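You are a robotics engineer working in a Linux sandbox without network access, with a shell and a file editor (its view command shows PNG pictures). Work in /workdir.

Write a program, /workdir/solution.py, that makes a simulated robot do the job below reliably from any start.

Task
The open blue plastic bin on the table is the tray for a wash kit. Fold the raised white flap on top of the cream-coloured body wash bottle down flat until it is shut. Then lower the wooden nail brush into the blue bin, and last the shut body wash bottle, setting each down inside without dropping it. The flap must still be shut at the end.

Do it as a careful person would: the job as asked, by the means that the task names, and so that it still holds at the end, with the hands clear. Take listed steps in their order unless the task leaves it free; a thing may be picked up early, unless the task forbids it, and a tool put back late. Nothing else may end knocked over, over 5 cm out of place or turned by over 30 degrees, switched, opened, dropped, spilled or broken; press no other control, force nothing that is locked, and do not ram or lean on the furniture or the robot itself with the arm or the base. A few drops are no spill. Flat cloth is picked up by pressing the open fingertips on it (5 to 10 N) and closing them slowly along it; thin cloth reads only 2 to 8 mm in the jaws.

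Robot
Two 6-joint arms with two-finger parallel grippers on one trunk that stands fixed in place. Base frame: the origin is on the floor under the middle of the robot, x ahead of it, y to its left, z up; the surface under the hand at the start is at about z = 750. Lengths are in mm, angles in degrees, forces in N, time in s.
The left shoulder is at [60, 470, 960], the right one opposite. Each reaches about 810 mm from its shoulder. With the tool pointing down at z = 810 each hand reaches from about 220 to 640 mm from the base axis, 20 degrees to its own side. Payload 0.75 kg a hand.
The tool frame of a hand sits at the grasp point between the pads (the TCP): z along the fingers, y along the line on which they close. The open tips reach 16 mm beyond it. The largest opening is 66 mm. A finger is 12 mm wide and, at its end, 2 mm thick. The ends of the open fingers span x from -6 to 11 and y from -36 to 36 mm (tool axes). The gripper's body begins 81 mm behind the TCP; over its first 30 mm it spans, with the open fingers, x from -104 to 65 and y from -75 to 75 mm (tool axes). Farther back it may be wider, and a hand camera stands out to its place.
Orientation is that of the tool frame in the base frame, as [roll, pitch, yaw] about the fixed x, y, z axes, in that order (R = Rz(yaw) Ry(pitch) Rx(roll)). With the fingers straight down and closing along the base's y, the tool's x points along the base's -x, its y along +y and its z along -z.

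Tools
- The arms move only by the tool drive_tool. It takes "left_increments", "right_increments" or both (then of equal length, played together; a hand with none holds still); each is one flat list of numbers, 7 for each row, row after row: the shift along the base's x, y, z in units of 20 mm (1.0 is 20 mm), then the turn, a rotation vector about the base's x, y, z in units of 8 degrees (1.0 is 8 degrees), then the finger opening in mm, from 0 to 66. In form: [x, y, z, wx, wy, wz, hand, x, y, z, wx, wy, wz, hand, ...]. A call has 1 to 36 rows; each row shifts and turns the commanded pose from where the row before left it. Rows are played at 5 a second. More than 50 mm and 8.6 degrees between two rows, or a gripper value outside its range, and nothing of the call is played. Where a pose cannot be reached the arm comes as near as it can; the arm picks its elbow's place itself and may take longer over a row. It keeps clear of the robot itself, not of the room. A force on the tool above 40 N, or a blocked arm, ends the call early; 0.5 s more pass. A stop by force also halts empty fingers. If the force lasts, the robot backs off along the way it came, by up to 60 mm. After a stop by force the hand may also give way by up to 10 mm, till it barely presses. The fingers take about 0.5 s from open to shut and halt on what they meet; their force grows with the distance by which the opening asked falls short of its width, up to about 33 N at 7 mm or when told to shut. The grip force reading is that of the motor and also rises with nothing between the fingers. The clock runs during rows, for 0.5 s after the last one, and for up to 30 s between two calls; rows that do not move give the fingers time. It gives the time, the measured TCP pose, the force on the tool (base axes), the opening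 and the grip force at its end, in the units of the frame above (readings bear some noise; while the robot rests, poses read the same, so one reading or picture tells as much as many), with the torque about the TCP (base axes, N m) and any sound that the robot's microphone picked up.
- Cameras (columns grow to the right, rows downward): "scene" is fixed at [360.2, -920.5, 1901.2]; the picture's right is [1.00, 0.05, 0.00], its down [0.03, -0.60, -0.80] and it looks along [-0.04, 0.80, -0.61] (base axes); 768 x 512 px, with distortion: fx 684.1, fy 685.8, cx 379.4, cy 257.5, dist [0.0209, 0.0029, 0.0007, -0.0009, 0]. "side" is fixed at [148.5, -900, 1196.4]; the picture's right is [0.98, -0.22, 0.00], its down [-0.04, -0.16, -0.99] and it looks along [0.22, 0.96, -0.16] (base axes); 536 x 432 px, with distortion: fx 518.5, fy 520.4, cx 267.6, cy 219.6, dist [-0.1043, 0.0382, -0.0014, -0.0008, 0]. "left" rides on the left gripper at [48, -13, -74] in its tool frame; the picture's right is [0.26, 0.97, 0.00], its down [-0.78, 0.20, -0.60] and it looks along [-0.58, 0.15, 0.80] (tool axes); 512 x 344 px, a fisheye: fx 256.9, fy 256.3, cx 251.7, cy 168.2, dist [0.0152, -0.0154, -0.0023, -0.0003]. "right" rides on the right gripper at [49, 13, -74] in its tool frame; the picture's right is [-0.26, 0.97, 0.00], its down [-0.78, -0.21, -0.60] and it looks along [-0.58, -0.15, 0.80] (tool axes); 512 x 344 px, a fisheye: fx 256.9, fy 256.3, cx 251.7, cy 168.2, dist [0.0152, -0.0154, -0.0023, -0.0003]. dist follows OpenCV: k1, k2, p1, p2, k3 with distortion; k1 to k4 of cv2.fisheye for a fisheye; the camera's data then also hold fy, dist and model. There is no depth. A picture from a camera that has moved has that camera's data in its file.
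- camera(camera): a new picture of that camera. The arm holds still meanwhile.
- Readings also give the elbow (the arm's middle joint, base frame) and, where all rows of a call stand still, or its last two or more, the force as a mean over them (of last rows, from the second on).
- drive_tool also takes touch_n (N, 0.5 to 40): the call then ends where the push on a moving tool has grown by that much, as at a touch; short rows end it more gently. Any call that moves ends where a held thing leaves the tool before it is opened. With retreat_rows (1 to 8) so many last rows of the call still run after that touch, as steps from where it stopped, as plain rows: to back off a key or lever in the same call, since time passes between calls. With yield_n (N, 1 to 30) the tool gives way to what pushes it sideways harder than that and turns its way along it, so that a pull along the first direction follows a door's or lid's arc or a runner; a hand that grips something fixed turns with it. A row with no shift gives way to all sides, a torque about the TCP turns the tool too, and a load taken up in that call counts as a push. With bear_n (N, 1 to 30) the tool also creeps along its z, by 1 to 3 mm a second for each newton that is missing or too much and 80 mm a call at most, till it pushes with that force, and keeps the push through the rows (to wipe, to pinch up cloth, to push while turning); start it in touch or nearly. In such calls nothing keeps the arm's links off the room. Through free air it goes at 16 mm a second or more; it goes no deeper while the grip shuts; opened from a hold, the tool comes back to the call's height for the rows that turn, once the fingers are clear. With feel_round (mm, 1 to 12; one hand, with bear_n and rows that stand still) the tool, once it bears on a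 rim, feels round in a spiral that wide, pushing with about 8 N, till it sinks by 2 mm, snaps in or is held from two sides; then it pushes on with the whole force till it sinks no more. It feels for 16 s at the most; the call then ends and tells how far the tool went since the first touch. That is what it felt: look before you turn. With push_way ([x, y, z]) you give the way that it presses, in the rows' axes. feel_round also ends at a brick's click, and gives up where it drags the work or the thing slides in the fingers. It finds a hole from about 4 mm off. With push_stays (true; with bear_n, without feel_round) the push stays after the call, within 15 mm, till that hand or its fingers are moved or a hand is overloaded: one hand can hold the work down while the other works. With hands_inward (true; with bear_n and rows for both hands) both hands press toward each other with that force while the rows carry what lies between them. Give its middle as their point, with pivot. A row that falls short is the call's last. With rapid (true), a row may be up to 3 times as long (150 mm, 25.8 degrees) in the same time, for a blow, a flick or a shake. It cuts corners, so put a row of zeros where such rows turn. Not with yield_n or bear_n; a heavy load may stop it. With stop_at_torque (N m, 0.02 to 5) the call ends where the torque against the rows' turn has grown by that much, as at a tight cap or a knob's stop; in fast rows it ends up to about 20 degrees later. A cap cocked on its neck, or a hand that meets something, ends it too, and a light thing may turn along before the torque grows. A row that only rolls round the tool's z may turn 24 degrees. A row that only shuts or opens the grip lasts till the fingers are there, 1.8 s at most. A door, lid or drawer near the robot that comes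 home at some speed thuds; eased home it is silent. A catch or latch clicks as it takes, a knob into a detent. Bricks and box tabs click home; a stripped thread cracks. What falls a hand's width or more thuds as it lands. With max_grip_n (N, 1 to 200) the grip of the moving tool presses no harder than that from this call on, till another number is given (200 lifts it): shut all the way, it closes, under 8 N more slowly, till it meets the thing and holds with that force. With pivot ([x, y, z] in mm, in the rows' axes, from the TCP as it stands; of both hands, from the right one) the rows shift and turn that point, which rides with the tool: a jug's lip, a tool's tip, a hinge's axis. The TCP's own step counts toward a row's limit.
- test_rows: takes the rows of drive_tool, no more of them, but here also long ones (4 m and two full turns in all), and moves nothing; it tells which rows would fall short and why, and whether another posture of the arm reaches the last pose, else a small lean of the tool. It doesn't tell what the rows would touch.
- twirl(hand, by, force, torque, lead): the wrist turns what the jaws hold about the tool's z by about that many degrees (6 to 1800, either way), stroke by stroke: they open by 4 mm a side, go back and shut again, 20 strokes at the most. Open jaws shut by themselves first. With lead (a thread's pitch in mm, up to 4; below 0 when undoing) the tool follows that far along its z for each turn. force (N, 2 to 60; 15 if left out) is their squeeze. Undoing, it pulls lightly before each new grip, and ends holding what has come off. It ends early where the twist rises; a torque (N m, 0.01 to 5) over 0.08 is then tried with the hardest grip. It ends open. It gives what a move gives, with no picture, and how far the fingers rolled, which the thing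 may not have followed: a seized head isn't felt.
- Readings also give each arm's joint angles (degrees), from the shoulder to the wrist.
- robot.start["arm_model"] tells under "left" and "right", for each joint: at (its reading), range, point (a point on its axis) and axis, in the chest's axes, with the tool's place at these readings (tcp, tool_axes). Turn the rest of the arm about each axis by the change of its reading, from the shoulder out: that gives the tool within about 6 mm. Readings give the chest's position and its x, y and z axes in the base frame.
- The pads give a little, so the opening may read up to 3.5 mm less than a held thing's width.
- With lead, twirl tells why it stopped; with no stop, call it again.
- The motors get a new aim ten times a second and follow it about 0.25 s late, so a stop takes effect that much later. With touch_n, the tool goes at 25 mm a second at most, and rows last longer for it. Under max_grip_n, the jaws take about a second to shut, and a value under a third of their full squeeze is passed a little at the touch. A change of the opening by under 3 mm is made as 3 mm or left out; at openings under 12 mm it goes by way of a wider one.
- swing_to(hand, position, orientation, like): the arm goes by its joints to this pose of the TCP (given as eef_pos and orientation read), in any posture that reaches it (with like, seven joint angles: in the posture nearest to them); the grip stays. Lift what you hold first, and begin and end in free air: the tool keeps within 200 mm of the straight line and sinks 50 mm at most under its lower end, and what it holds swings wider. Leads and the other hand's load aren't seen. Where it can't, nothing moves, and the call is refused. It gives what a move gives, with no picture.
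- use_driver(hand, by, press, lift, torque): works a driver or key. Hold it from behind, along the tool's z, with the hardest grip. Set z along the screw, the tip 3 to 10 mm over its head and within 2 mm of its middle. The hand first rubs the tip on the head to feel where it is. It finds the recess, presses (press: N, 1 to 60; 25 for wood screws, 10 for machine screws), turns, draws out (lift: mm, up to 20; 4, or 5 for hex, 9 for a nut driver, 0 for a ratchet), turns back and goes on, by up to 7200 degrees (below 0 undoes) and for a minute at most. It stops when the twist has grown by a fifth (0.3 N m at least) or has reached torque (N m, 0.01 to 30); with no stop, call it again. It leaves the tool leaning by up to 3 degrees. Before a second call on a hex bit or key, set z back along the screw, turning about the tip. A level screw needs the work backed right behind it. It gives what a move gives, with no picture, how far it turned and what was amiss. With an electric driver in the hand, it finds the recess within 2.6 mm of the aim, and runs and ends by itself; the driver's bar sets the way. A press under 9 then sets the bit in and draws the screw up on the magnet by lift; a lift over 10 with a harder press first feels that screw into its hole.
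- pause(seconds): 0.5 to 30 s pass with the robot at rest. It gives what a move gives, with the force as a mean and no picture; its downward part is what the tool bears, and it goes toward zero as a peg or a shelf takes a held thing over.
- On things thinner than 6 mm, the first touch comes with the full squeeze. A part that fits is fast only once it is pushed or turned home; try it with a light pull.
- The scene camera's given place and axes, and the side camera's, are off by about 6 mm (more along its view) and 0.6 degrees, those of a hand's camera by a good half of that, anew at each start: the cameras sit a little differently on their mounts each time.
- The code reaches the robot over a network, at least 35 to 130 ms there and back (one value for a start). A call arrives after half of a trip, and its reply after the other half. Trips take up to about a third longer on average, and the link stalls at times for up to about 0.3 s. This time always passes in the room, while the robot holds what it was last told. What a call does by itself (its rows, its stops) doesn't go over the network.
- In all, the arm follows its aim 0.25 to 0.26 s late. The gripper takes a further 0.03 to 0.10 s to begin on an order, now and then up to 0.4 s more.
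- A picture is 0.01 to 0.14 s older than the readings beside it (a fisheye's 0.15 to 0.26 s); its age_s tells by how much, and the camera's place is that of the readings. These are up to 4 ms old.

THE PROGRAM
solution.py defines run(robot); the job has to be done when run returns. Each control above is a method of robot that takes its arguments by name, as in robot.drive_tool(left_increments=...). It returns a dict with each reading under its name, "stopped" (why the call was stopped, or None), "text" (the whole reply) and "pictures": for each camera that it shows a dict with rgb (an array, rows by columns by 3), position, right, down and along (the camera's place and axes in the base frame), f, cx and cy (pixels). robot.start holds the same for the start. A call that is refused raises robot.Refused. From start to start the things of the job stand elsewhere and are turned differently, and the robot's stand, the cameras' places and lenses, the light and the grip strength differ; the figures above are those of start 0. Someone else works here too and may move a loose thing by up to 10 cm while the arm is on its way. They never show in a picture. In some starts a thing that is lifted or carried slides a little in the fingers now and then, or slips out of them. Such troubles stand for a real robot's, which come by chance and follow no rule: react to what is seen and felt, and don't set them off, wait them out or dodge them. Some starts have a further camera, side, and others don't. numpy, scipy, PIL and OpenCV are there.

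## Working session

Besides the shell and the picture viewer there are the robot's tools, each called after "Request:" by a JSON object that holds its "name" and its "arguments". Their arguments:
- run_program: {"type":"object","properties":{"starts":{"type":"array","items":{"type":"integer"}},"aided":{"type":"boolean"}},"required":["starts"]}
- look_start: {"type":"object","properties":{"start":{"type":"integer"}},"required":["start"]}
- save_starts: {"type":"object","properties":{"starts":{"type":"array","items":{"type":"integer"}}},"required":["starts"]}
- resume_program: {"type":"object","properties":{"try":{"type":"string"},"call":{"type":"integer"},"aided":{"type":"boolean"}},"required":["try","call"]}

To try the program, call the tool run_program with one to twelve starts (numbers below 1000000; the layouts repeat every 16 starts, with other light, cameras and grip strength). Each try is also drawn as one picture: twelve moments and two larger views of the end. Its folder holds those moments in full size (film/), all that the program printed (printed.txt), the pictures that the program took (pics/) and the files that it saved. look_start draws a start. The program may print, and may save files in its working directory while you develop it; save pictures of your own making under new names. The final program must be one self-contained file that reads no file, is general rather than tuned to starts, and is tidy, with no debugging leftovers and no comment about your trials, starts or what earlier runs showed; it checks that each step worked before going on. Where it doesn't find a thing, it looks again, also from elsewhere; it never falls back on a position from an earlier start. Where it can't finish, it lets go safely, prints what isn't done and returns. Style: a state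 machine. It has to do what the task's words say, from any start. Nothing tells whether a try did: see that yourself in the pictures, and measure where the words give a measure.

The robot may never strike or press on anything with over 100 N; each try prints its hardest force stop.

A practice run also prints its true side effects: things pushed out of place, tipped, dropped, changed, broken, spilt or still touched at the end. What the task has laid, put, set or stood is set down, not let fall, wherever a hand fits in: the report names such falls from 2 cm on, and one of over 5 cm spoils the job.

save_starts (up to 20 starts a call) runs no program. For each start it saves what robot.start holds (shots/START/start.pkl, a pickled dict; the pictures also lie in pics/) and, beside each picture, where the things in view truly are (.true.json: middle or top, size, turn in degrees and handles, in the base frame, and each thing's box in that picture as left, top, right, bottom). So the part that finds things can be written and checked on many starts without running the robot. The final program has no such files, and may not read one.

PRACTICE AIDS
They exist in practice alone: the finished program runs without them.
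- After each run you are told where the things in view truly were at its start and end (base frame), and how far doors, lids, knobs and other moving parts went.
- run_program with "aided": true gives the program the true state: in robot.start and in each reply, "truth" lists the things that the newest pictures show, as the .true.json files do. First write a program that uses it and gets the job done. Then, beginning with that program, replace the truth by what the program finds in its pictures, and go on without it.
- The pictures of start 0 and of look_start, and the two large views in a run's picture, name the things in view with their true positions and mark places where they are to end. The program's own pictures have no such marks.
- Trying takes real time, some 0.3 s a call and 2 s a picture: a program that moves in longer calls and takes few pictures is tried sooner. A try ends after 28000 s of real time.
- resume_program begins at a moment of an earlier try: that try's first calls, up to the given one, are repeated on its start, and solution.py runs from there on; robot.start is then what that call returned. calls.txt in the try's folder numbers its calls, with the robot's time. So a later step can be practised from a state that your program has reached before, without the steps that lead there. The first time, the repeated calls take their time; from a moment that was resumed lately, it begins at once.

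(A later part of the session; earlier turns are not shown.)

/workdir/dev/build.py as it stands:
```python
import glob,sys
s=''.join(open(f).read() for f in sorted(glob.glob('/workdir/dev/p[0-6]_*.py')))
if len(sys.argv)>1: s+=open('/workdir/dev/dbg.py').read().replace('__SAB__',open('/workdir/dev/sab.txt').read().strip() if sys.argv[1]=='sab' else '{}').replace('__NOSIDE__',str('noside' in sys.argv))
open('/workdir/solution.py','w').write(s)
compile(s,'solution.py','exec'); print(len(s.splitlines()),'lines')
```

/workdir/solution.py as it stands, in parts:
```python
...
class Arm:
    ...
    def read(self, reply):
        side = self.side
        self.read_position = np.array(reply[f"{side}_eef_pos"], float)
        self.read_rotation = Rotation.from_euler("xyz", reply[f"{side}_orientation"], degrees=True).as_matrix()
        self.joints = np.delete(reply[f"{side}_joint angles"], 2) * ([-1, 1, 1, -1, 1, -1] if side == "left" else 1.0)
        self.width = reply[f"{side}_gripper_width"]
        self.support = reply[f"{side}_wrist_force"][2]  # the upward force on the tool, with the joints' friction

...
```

Request:
{"name": "run_program", "arguments": {"starts": [1035,1041,1054,1017,1002,1046,25,58], "aided": true}}

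```text
start 1035: the program ran to its end; ended at 194 s after 117 calls; force stops 0; side effects: none; picture: runs/028_start1035/film.png
truly, at the start (base frame, mm): body wash bottle flip lid middle [293.0, 90.0, 944.0], turned to 110.0 degrees (shut 0.0, open 150.0); nail brush middle [601.0, 165.0, 767.0], turned -110.0 degrees; bottle bin middle [418.0, 366.0, 812.0], turned 131.0 degrees; body wash bottle middle [273.0, 68.0, 838.0], turned -43.0 degrees; kitchen scale tare button middle [554.0, -465.0, 769.0], slid to -0.0 (shut 0.0, open 2.0); kitchen scale middle [640.0, -410.0, 759.0], turned -90.0 degrees; bottle cap middle [600.0, -230.0, 831.0], turned -85.0 degrees; medium travel bottle middle [600.0, -230.0, 793.0], turned -85.0 degrees; bottle cap middle [690.0, -235.0, 831.0], turned -95.0 degrees; white spray button middle [699.0, 546.0, 859.0], slid to -0.0 (shut 0.0, open 5.0); spray top middle [699.0, 546.0, 803.0], turned -25.0 degrees
truly, at the end (base frame, mm): body wash bottle flip lid middle [388.0, 334.0, 934.0], turned to -0.0 degrees (shut 0.0, open 150.0); nail brush middle [451.0, 390.0, 771.0], turned 141.0 degrees; bottle bin middle [418.0, 366.0, 812.0], turned 131.0 degrees; body wash bottle middle [388.0, 334.0, 842.0], turned 2.0 degrees
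truly, parts that move: body wash bottle flip lid turns from 0 (shut) to 150 (open) degrees: 110 at the start, -0 to 110 on the way, -0 at the end; kitchen scale tare button slides from 0 (shut) to 2 (open) mm: -0 at the start, -0 to -0 on the way, -0 at the end; white spray button slides from 0 (shut) to 5 (open) mm: -0 at the start, -0 to -0 on the way, -0 at the end; blue spray button slides from 0 (shut) to 5 (open) mm: -0 at the start, -0 to -0 on the way, -0 at the end
The flap is shut, and brush and bottle are in the bin.

start 1041: the program ran to its end; ended at 191 s after 126 calls; force stops 0; side effects: none; picture: runs/028_start1041/film.png
truly, at the start (base frame, mm): body wash bottle flip lid middle [326.0, 111.0, 944.0], turned to 110.0 degrees (shut 0.0, open 150.0); nail brush middle [395.0, 136.0, 767.0], turned 131.0 degrees; bottle bin middle [327.0, 440.0, 812.0], turned 154.0 degrees; body wash bottle middle [296.0, 108.0, 838.0], turned -85.0 degrees; kitchen scale tare button middle [504.0, -465.0, 769.0], slid to -0.0 (shut 0.0, open 2.0); kitchen scale middle [590.0, -410.0, 759.0], turned -90.0 degrees; bottle cap middle [550.0, -230.0, 831.0], turned -85.0 degrees; medium travel bottle middle [550.0, -230.0, 793.0], turned -85.0 degrees; bottle cap middle [640.0, -235.0, 831.0], turned -95.0 degrees; medium travel bottle middle [640.0, -235.0, 793.0], turned -95.0 degrees; mixing cup middle [735.0, -345.0, 800.0], turned 0.0 degrees
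truly, at the end (base frame, mm): body wash bottle flip lid middle [289.0, 382.0, 934.0], turned to -0.0 degrees (shut 0.0, open 150.0); nail brush middle [333.0, 447.0, 771.0], turned 150.0 degrees; bottle bin middle [327.0, 440.0, 812.0], turned 154.0 degrees; body wash bottle middle [289.0, 382.0, 842.0], turned -36.0 degrees; kitchen scale tare button middle [504.0, -465.0, 769.0], slid to -0.0 (shut 0.0, open 2.0); bottle cap middle [550.0, -230.0, 831.0], turned -85.0 degrees
truly, parts that move: body wash bottle flip lid turns from 0 (shut) to 150 (open) degrees: 110 at the start, -0 to 110 on the way, -0 at the end; kitchen scale tare button slides from 0 (shut) to 2 (open) mm: -0 at the start, -0 to -0 on the way, -0 at the end; white spray button slides from 0 (shut) to 5 (open) mm: -0 at the start, -0 to -0 on the way, -0 at the end; blue spray button slides from 0 (shut) to 5 (open) mm: -0 at the start, -0 to -0 on the way, -0 at the end
The flap is shut, and brush and bottle are in the bin.

start 1054: the program ran to its end; ended at 277 s after 164 calls; force stops 0; side effects: none; picture: runs/028_start1054/film.png
truly, at the start (base frame, mm): body wash bottle flip lid middle [276.0, 140.0, 944.0], turned to 110.0 degrees (shut 0.0, open 150.0); nail brush middle [524.0, -30.0, 767.0], turned -3.0 degrees; bottle bin middle [329.0, 328.0, 812.0], turned 103.0 degrees; body wash bottle middle [306.0, 141.0, 838.0], turned 91.0 degrees; kitchen scale tare button middle [504.0, -515.0, 769.0], slid to -0.0 (shut 0.0, open 2.0); bottle cap middle [550.0, -280.0, 831.0], turned -85.0 degrees; kitchen scale middle [590.0, -460.0, 759.0], turned -90.0 degrees; medium travel bottle middle [550.0, -280.0, 793.0], turned -85.0 degrees;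 bottle cap middle [640.0, -285.0, 831.0], turned -95.0 degrees; medium travel bottle middle [640.0, -285.0, 793.0], turned -95.0 degrees; jar lid middle [477.0, -150.0, 779.0], turned 0.0 degrees; mixing cup middle [735.0, -395.0, 800.0], turned 0.0 degrees; white spray button middle [649.0, 496.0, 859.0], slid to -0.0 (shut 0.0, open 5.0); travel jar middle [477.0, -150.0, 766.0], turned 0.0 degrees; spray top middle [649.0, 496.0, 803.0], turned -25.0 degrees
truly, at the end (base frame, mm): body wash bottle flip lid middle [292.0, 309.0, 934.0], turned to -0.0 degrees (shut 0.0, open 150.0); nail brush middle [369.0, 333.0, 771.0], turned -76.0 degrees; bottle bin middle [329.0, 328.0, 812.0], turned 103.0 degrees; body wash bottle middle [291.0, 309.0, 842.0], turned 109.0 degrees; bottle cap middle [550.0, -280.0, 831.0], turned -85.0 degrees; kitchen scale tare button middle [504.0, -515.0, 769.0], slid to -0.0 (shut 0.0, open 2.0)
truly, parts that move: body wash bottle flip lid turns from 0 (shut) to 150 (open) degrees: 110 at the start, 0 to 110 on the way, -0 at the end; kitchen scale tare button slides from 0 (shut) to 2 (open) mm: -0 at the start, -0 to -0 on the way, -0 at the end; white spray button slides from 0 (shut) to 5 (open) mm: -0 at the start, -0 to -0 on the way, -0 at the end
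The flap is shut, and brush and bottle are in the bin.

start 1017: the program ran to its end; ended at 321 s after 180 calls; force stops 0; side effects: none; picture: runs/028_start1017/film.png
truly, at the start (base frame, mm): body wash bottle flip lid middle [282.0, 32.0, 944.0], turned to 110.0 degrees (shut 0.0, open 150.0); nail brush middle [379.0, -293.0, 767.0], turned -5.0 degrees; bottle bin middle [629.0, 111.0, 812.0], turned 48.0 degrees; body wash bottle middle [254.0, 23.0, 838.0], turned -73.0 degrees; dosing cup middle [470.0, -513.0, 774.0], turned -115.0 degrees; sponge middle [333.0, -544.0, 766.0]; jar lid middle [270.0, -423.0, 779.0], turned -45.0 degrees; bottle cap middle [287.0, -502.0, 768.0], turned 91.0 degrees; bottle cap middle [216.0, -619.0, 831.0], turned -140.0 degrees; travel jar middle [270.0, -423.0, 766.0], turned -45.0 degrees; medium travel bottle middle [248.0, -502.0, 768.0], turned 91.0 degrees; medium travel bottle middle [216.0, -619.0, 793.0], turned -140.0 degrees; funnel middle [301.0, -682.0, 787.0], turned 65.0 degrees; khaki cloth middle [546.0, -722.0, 764.0], its own corners [[354.0, -718.0, 753.0], [455.0, -931.0, 753.0], [745.0, -737.0, 753.0], [651.0, -527.0, 753.0]], 52% lying open; mixing cup middle [205.0, -764.0, 800.0], turned -45.0 degrees
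truly, at the end (base frame, mm): body wash bottle flip lid middle [576.0, 140.0, 934.0], turned to -0.0 degrees (shut 0.0, open 150.0); nail brush middle [649.0, 100.0, 771.0], turned -108.0 degrees; bottle bin middle [629.0, 111.0, 812.0], turned 48.0 degrees; body wash bottle middle [575.0, 140.0, 842.0], turned 44.0 degrees; jar lid middle [270.0, -423.0, 779.0], turned -45.0 degrees; travel jar middle [270.0, -423.0, 766.0], turned -45.0 degrees; bottle cap middle [216.0, -619.0, 831.0], turned -140.0 degrees; bottle cap middle [287.0, -502.0, 768.0], turned 91.0 degrees; medium travel bottle middle [248.0, -502.0, 768.0], turned 91.0 degrees; sponge middle [333.0, -544.0, 766.0]; medium travel bottle middle [216.0, -619.0, 793.0], turned -140.0 degrees; dosing cup middle [470.0, -513.0, 774.0], turned -115.0 degrees
truly, parts that move: body wash bottle flip lid turns from 0 (shut) to 150 (open) degrees: 110 at the start, -0 to 110 on the way, -0 at the end; white spray button slides from 0 (shut) to 5 (open) mm: -0 at the start, -0 to -0 on the way, -0 at the end; blue spray button slides from 0 (shut) to 5 (open) mm: -0 at the start, -0 to -0 on the way, -0 at the end; pump swivel turns from 0 (shut) to 360 (open) degrees: 0 at the start, 0 to 0 on the way, 0 at the end
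pick: the brush is not as it was
The flap is shut, and brush and bottle are in the bin.

start 1002: the program ran to its end; ended at 214 s after 129 calls; force stops 0; side effects: none; picture: runs/028_start1002/film.png
truly, at the start (base frame, mm): body wash bottle flip lid middle [292.0, 76.0, 944.0], turned to 110.0 degrees (shut 0.0, open 150.0); nail brush middle [512.0, 137.0, 767.0], turned 127.0 degrees; bottle bin middle [368.0, 418.0, 812.0], turned -45.0 degrees; body wash bottle middle [300.0, 105.0, 838.0], turned 165.0 degrees; kitchen scale tare button middle [554.0, -515.0, 769.0], slid to -0.0 (shut 0.0, open 2.0); bottle cap middle [600.0, -280.0, 831.0], turned -85.0 degrees; kitchen scale middle [640.0, -460.0, 759.0], turned -90.0 degrees; medium travel bottle middle [600.0, -280.0, 793.0], turned -85.0 degrees; bottle cap middle [690.0, -285.0, 831.0], turned -95.0 degrees; medium travel bottle middle [690.0, -285.0, 793.0], turned -95.0 degrees
truly, at the end (base frame, mm): body wash bottle flip lid middle [380.0, 467.0, 934.0], turned to -0.0 degrees (shut 0.0, open 150.0); nail brush middle [346.0, 385.0, 771.0], turned 142.0 degrees; bottle bin middle [368.0, 418.0, 812.0], turned -45.0 degrees; body wash bottle middle [380.0, 467.0, 842.0], turned -135.0 degrees; bottle cap middle [600.0, -280.0, 831.0], turned -85.0 degrees
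truly, parts that move: body wash bottle flip lid turns from 0 (shut) to 150 (open) degrees: 110 at the start, -0 to 110 on the way, -0 at the end; kitchen scale tare button slides from 0 (shut) to 2 (open) mm: -0 at the start, -0 to -0 on the way, -0 at the end; white spray button slides from 0 (shut) to 5 (open) mm: -0 at the start, -0 to -0 on the way, -0 at the end; blue spray button slides from 0 (shut) to 5 (open) mm: -0 at the start, -0 to -0 on the way, -0 at the end
The flap is shut, and brush and bottle are in the bin.

start 1046: the program ran to its end; ended at 185 s after 116 calls; force stops 0; side effects: none; picture: runs/028_start1046/film.png
truly, at the start (base frame, mm): body wash bottle flip lid middle [216.0, 194.0, 944.0], turned to 110.0 degrees (shut 0.0, open 150.0); nail brush middle [392.0, 66.0, 767.0], turned -44.0 degrees; bottle bin middle [327.0, 400.0, 812.0], turned -54.0 degrees; body wash bottle middle [235.0, 217.0, 838.0], turned 139.0 degrees; kitchen scale tare button middle [504.0, -465.0, 769.0], slid to -0.0 (shut 0.0, open 2.0); kitchen scale middle [590.0, -410.0, 759.0], turned -90.0 degrees; bottle cap middle [550.0, -230.0, 831.0], turned -85.0 degrees; medium travel bottle middle [550.0, -230.0, 793.0], turned -85.0 degrees; bottle cap middle [640.0, -235.0, 831.0], turned -95.0 degrees; medium travel bottle middle [640.0, -235.0, 793.0], turned -95.0 degrees; mixing cup middle [735.0, -345.0, 800.0], turned 0.0 degrees
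truly, at the end (base frame, mm): body wash bottle flip lid middle [350.0, 454.0, 934.0], turned to -0.0 degrees (shut 0.0, open 150.0); nail brush middle [300.0, 375.0, 771.0], turned -53.0 degrees; bottle bin middle [327.0, 400.0, 812.0], turned -55.0 degrees; body wash bottle middle [350.0, 454.0, 842.0], turned -148.0 degrees; kitchen scale tare button middle [504.0, -465.0, 769.0], slid to -0.0 (shut 0.0, open 2.0); bottle cap middle [550.0, -230.0, 831.0], turned -85.0 degrees
truly, parts that move: body wash bottle flip lid turns from 0 (shut) to 150 (open) degrees: 110 at the start, -0 to 110 on the way, -0 at the end; kitchen scale tare button slides from 0 (shut) to 2 (open) mm: -0 at the start, -0 to -0 on the way, -0 at the end; white spray button slides from 0 (shut) to 5 (open) mm: -0 at the start, -0 to -0 on the way, -0 at the end; blue spray button slides from 0 (shut) to 5 (open) mm: -0 at the start, -0 to -0 on the way, -0 at the end
The flap is shut, and brush and bottle are in the bin.

start 25: the program ran to its end; ended at 286 s after 168 calls; force stops 0; side effects: none; picture: runs/028_start25/film.png
truly, at the start (base frame, mm): body wash bottle flip lid middle [282.0, 32.0, 944.0], turned to 110.0 degrees (shut 0.0, open 150.0); nail brush middle [379.0, -293.0, 767.0], turned -5.0 degrees; bottle bin middle [629.0, 111.0, 812.0], turned 48.0 degrees; body wash bottle middle [254.0, 23.0, 838.0], turned -73.0 degrees; dosing cup middle [470.0, -513.0, 774.0], turned -115.0 degrees; jar lid middle [270.0, -423.0, 779.0], turned -45.0 degrees; sponge middle [333.0, -544.0, 766.0]; bottle cap middle [287.0, -502.0, 768.0], turned 91.0 degrees; bottle cap middle [216.0, -619.0, 831.0], turned -140.0 degrees; travel jar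 middle [270.0, -423.0, 766.0], turned -45.0 degrees; medium travel bottle middle [248.0, -502.0, 768.0], turned 91.0 degrees; medium travel bottle middle [216.0, -619.0, 793.0], turned -140.0 degrees; funnel middle [301.0, -682.0, 787.0], turned 65.0 degrees; khaki cloth middle [546.0, -722.0, 764.0], its own corners [[354.0, -718.0, 753.0], [455.0, -931.0, 753.0], [745.0, -737.0, 753.0], [651.0, -527.0, 753.0]], 52% lying open
truly, at the end (base frame, mm): body wash bottle flip lid middle [576.0, 140.0, 934.0], turned to -0.0 degrees (shut 0.0, open 150.0); nail brush middle [653.0, 101.0, 771.0], turned 76.0 degrees; bottle bin middle [629.0, 111.0, 812.0], turned 48.0 degrees; body wash bottle middle [576.0, 141.0, 842.0], turned 29.0 degrees; jar lid middle [270.0, -423.0, 779.0], turned -45.0 degrees; travel jar middle [270.0, -423.0, 766.0], turned -45.0 degrees; bottle cap middle [216.0, -619.0, 831.0], turned -140.0 degrees; bottle cap middle [287.0, -502.0, 768.0], turned 91.0 degrees; medium travel bottle middle [248.0, -502.0, 768.0], turned 91.0 degrees; sponge middle [333.0, -544.0, 766.0]; medium travel bottle middle [216.0, -619.0, 793.0], turned -140.0 degrees; dosing cup middle [470.0, -513.0, 774.0], turned -115.0 degrees
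truly, parts that move: body wash bottle flip lid turns from 0 (shut) to 150 (open) degrees: 110 at the start, -0 to 110 on the way, -0 at the end; white spray button slides from 0 (shut) to 5 (open) mm: -0 at the start, -0 to -0 on the way, -0 at the end; blue spray button slides from 0 (shut) to 5 (open) mm: -0 at the start, -0 to -0 on the way, -0 at the end; pump swivel turns from 0 (shut) to 360 (open) degrees: 0 at the start, 0 to 0 on the way, 0 at the end
The flap is shut, and brush and bottle are in the bin.

start 58: the program ran to its end; ended at 189 s after 116 calls; force stops 0; side effects: none; picture: runs/028_start58/film.png
truly, at the start (base frame, mm): body wash bottle flip lid middle [292.0, 76.0, 944.0], turned to 110.0 degrees (shut 0.0, open 150.0); nail brush middle [512.0, 137.0, 767.0], turned 127.0 degrees; bottle bin middle [368.0, 418.0, 812.0], turned -45.0 degrees; body wash bottle middle [300.0, 105.0, 838.0], turned 165.0 degrees; kitchen scale tare button middle [554.0, -515.0, 769.0], slid to -0.0 (shut 0.0, open 2.0); bottle cap middle [600.0, -280.0, 831.0], turned -85.0 degrees; kitchen scale middle [640.0, -460.0, 759.0], turned -90.0 degrees; medium travel bottle middle [600.0, -280.0, 793.0], turned -85.0 degrees; bottle cap middle [690.0, -285.0, 831.0], turned -95.0 degrees; medium travel bottle middle [690.0, -285.0, 793.0], turned -95.0 degrees
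truly, at the end (base frame, mm): body wash bottle flip lid middle [372.0, 474.0, 934.0], turned to -0.0 degrees (shut 0.0, open 150.0); nail brush middle [345.0, 390.0, 771.0], turned 148.0 degrees; bottle bin middle [368.0, 418.0, 812.0], turned -45.0 degrees; body wash bottle middle [372.0, 473.0, 842.0], turned -135.0 degrees; bottle cap middle [600.0, -280.0, 831.0], turned -85.0 degrees
truly, parts that move: body wash bottle flip lid turns from 0 (shut) to 150 (open) degrees: 110 at the start, -0 to 110 on the way, -0 at the end; kitchen scale tare button slides from 0 (shut) to 2 (open) mm: -0 at the start, -0 to -0 on the way, -0 at the end; white spray button slides from 0 (shut) to 5 (open) mm: -0 at the start, -0 to -0 on the way, -0 at the end; blue spray button slides from 0 (shut) to 5 (open) mm: -0 at the start, -0 to -0 on the way, -0 at the end
The flap is shut, and brush and bottle are in the bin.
```

```bash
cd /workdir/dev; python3 chk.py 028
```

```text
== 028_start25 END 285.5 168 real 346
   held brush: dist 20..[20,23] tilt max 8.0 last 6.0
   SET_DOWN !! moved nail brush [659.0, 99.0, 776.0] -> [654.0, 101.0, 775.0] yaw 75.0 73.0 tilt 26
   held brush: dist 26..[22,27] tilt max 32.0 last 30.0
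   held bottle: dist 83..[83,89] tilt max 6.0 last 2.0 ax max 6.2 last 1.9
== 028_start58 END 188.9 116 real 232
   held brush: dist 20..[20,21] tilt max 26.0 last 2.0
   held bottle: dist 82..[81,82] tilt max 2.0 last 1.0 ax max 2.2 last 1.2
== 028_start1002 END 213.8 129 real 269
   held brush: dist 19..[19,21] tilt max 27.0 last 0.0
   held bottle: dist 82..[80,82] tilt max 3.0 last 0.0 ax max 3.7 last 0.6
   low: SEA#0 bottle 0.52
== 028_start1017 END 321.0 180 real 397
   PICK !! moved nail brush [377.0, -291.0, 767.0] -> [368.0, -283.0, 767.0] yaw -5.0 -5.0 tilt 0
   PICK !! moved nail brush [368.0, -283.0, 767.0] -> [325.0, -250.0, 767.0] yaw -5.0 -6.0 tilt 0
   PICK  ** SETBACK Setback('the brush is not as it was')
   held brush: dist 22..[19,22] tilt max 5.0 last 4.0
   SET_DOWN !! moved nail brush [653.0, 97.0, 776.0] -> [649.0, 100.0, 772.0] yaw -104.0 -108.0 tilt 4
   held brush: dist 29..[25,29] tilt max 29.0 last 28.0
   held bottle: dist 81..[81,89] tilt max 7.0 last 2.0 ax max 7.2 last 1.9
== 028_start1035 END 194.2 117 real 241
   held brush: dist 21..[20,23] tilt max 27.0 last 14.0
   held bottle: dist 84..[82,84] tilt max 2.0 last 0.0 ax max 1.3 last 0.0
== 028_start1041 END 190.6 126 real 250
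   held brush: dist 29..[24,29] tilt max 14.0 last 0.0
   held bottle: dist 84..[80,84] tilt max 4.0 last 2.0 ax max 3.7 last 1.2
== 028_start1046 END 184.9 116 real 242
   held brush: dist 26..[23,26] tilt max 24.0 last 0.0
   held bottle: dist 80..[80,81] tilt max 3.0 last 1.0 ax max 3.2 last 0.6
== 028_start1054 END 276.9 164 real 338
   held brush: dist 16..[14,16] tilt max 8.0 last 7.0
   held brush: dist 21..[20,23] tilt max 12.0 last 0.0
   held bottle: dist 80..[79,80] tilt max 6.0 last 1.0 ax max 6.4 last 0.8
   low: PLA#25 bin 0.35
```

```bash
cd /workdir/dev; python3 build.py; awk 'length>120' ../solution.py | wc -l; grep -n -i 'truth\|pickle\|open(\|debug\|trial\|start [0-9]' ../solution.py; python3 -m pyflakes ../solution.py 2>&1 | head; cat p1_geom.py; cp ../solution.py /workdir/dev/final_v1.py
```

```text
1679 lines
0
974:    """The least costly values within the ranges, and that cost: random trials, narrowed round the best ones."""
982:        trials = np.clip(points[best] + steps * (random.random(steps.shape) < 0.6), low, high)
983:        scores = np.vstack([cost(trials.reshape(-1, len(low))).reshape(len(trials), -1), costs[best]])
984:        trials = np.concatenate([trials, points[None, best]])
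985:        points, costs = trials[scores.argmin(0), np.arange(len(best))], scores.min(0)
python3.13: No module named pyflakes
"""Pack a wash kit: shut the bottle's flap, then set the nail brush and the bottle into the blue bin.

The things are found by fitting their shapes to the cameras' pictures. The class Job, at the end, is the state
machine that does the steps and checks each of them. Lengths are in mm and angles in degrees, in the base frame.
"""
import copy
from dataclasses import dataclass, replace
from enum import Enum, auto

import cv2
import numpy as np
from scipy.spatial import ConvexHull
from scipy.spatial.transform import Rotation

# ---------------------------------------------------------------- geometry and cameras

UP = np.array([0.0, 0.0, 1.0])


def unit(v):
    v = np.asarray(v, float)
    return v / np.maximum(np.linalg.norm(v, axis=-1, keepdims=True), 1e-9)


def turn(rotvec):
    """Rotation matrix of a rotation vector in degrees."""
    return Rotation.from_rotvec(np.asarray(rotvec, float), degrees=True).as_matrix()


def turn_of(matrix):
    """Rotation vector, in degrees, of a rotation matrix."""
    return Rotation.from_matrix(matrix).as_rotvec(degrees=True)


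def about(axis, angle):
    """Rotation matrices about a base axis (0, 1 or 2) for one angle in degrees or many."""
    cos, sin = np.cos(np.radians(angle)), np.sin(np.radians(angle))
    i, j = (axis + 1) % 3, (axis + 2) % 3
    matrix = np.zeros(np.shape(angle) + (3, 3))
    matrix[..., axis, axis] = 1
    matrix[..., i, i], matrix[..., i, j], matrix[..., j, i], matrix[..., j, j] = cos, -sin, sin, cos
    return matrix


def spin(yaw):
    return about(2, yaw)


def wrap(angle, period=360.0):
    return (angle + period / 2) % period - period / 2


class Camera:
    """Lens model and pose of one picture; axes holds right, down and along as columns."""

    def __init__(self, picture):
        self.position = np.array(picture["position"], float)
        axes = np.column_stack([picture["right"], picture["down"], picture["along"]])
        self.axes = Rotation.from_matrix(axes).as_matrix()
        self.focal = np.array([picture["f"], picture.get("fy", picture["f"])], float)
        self.centre = np.array([picture["cx"], picture["cy"]], float)
        self.dist = np.zeros(5)
        given = np.array(picture.get("dist", []), float)
        self.dist[:len(given)] = given
        self.fisheye = picture.get("model") == "fisheye"

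    def project(self, points):
        """Pixels of base-frame points; points outside the lens's field land far off."""
        p = (np.asarray(points, float) - self.position) @ self.axes
        k = self.dist
        if self.fisheye:
            r = np.maximum(np.hypot(p[..., 0], p[..., 1]), 1e-9)
            t = np.minimum(np.arctan2(r, p[..., 2]), 1.6)
            s = t * t
            q = p[..., :2] * (t * (1 + s * (k[0] + s * (k[1] + s * (k[2] + s * k[3])))) / r)[..., None]
        else:
            q = p[..., :2] / np.maximum(p[..., 2:], 1.0)
            x, y = q[..., 0], q[..., 1]
            s = np.minimum(x * x + y * y, 1.5)
            g = 1 + s * (k[0] + s * (k[1] + s * k[4]))
            q = np.stack([x * g + 2 * k[2] * x * y + k[3] * (s + 2 * x * x),
                          y * g + 2 * k[3] * x * y + k[2] * (s + 2 * y * y)], -1)
        return np.clip(q * self.focal + self.centre, -4000, 4000)
```

```bash
cd /workdir/dev; sed -i 's/trials/draws/g' p5_plan.py; python3 build.py; awk 'length>120' ../solution.py | wc -l; grep -n 'draws' ../solution.py; python3 - <<'EOF'
import ast,re
s=open('/workdir/solution.py').read()
t=ast.parse(s)
names=[n.name for n in ast.walk(t) if isinstance(n,(ast.FunctionDef,ast.ClassDef))]
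names+=[x.id for n in t.body if isinstance(n,ast.Assign) for tg in n.targets for x in ast.walk(tg) if isinstance(x,ast.Name)]
print('unused:',[n for n in names if len(re.findall(r'\b'+n+r'\b',s))<2])
EOF
cp ../solution.py final_v1.py
```

```text
1679 lines
0
974:    """The least costly values within the ranges, and that cost: random draws, narrowed round the best ones."""
982:        draws = np.clip(points[best] + steps * (random.random(steps.shape) < 0.6), low, high)
983:        scores = np.vstack([cost(draws.reshape(-1, len(low))).reshape(len(draws), -1), costs[best]])
984:        draws = np.concatenate([draws, points[None, best]])
985:        points, costs = draws[scores.argmin(0), np.arange(len(best))], scores.min(0)
unused: []
```

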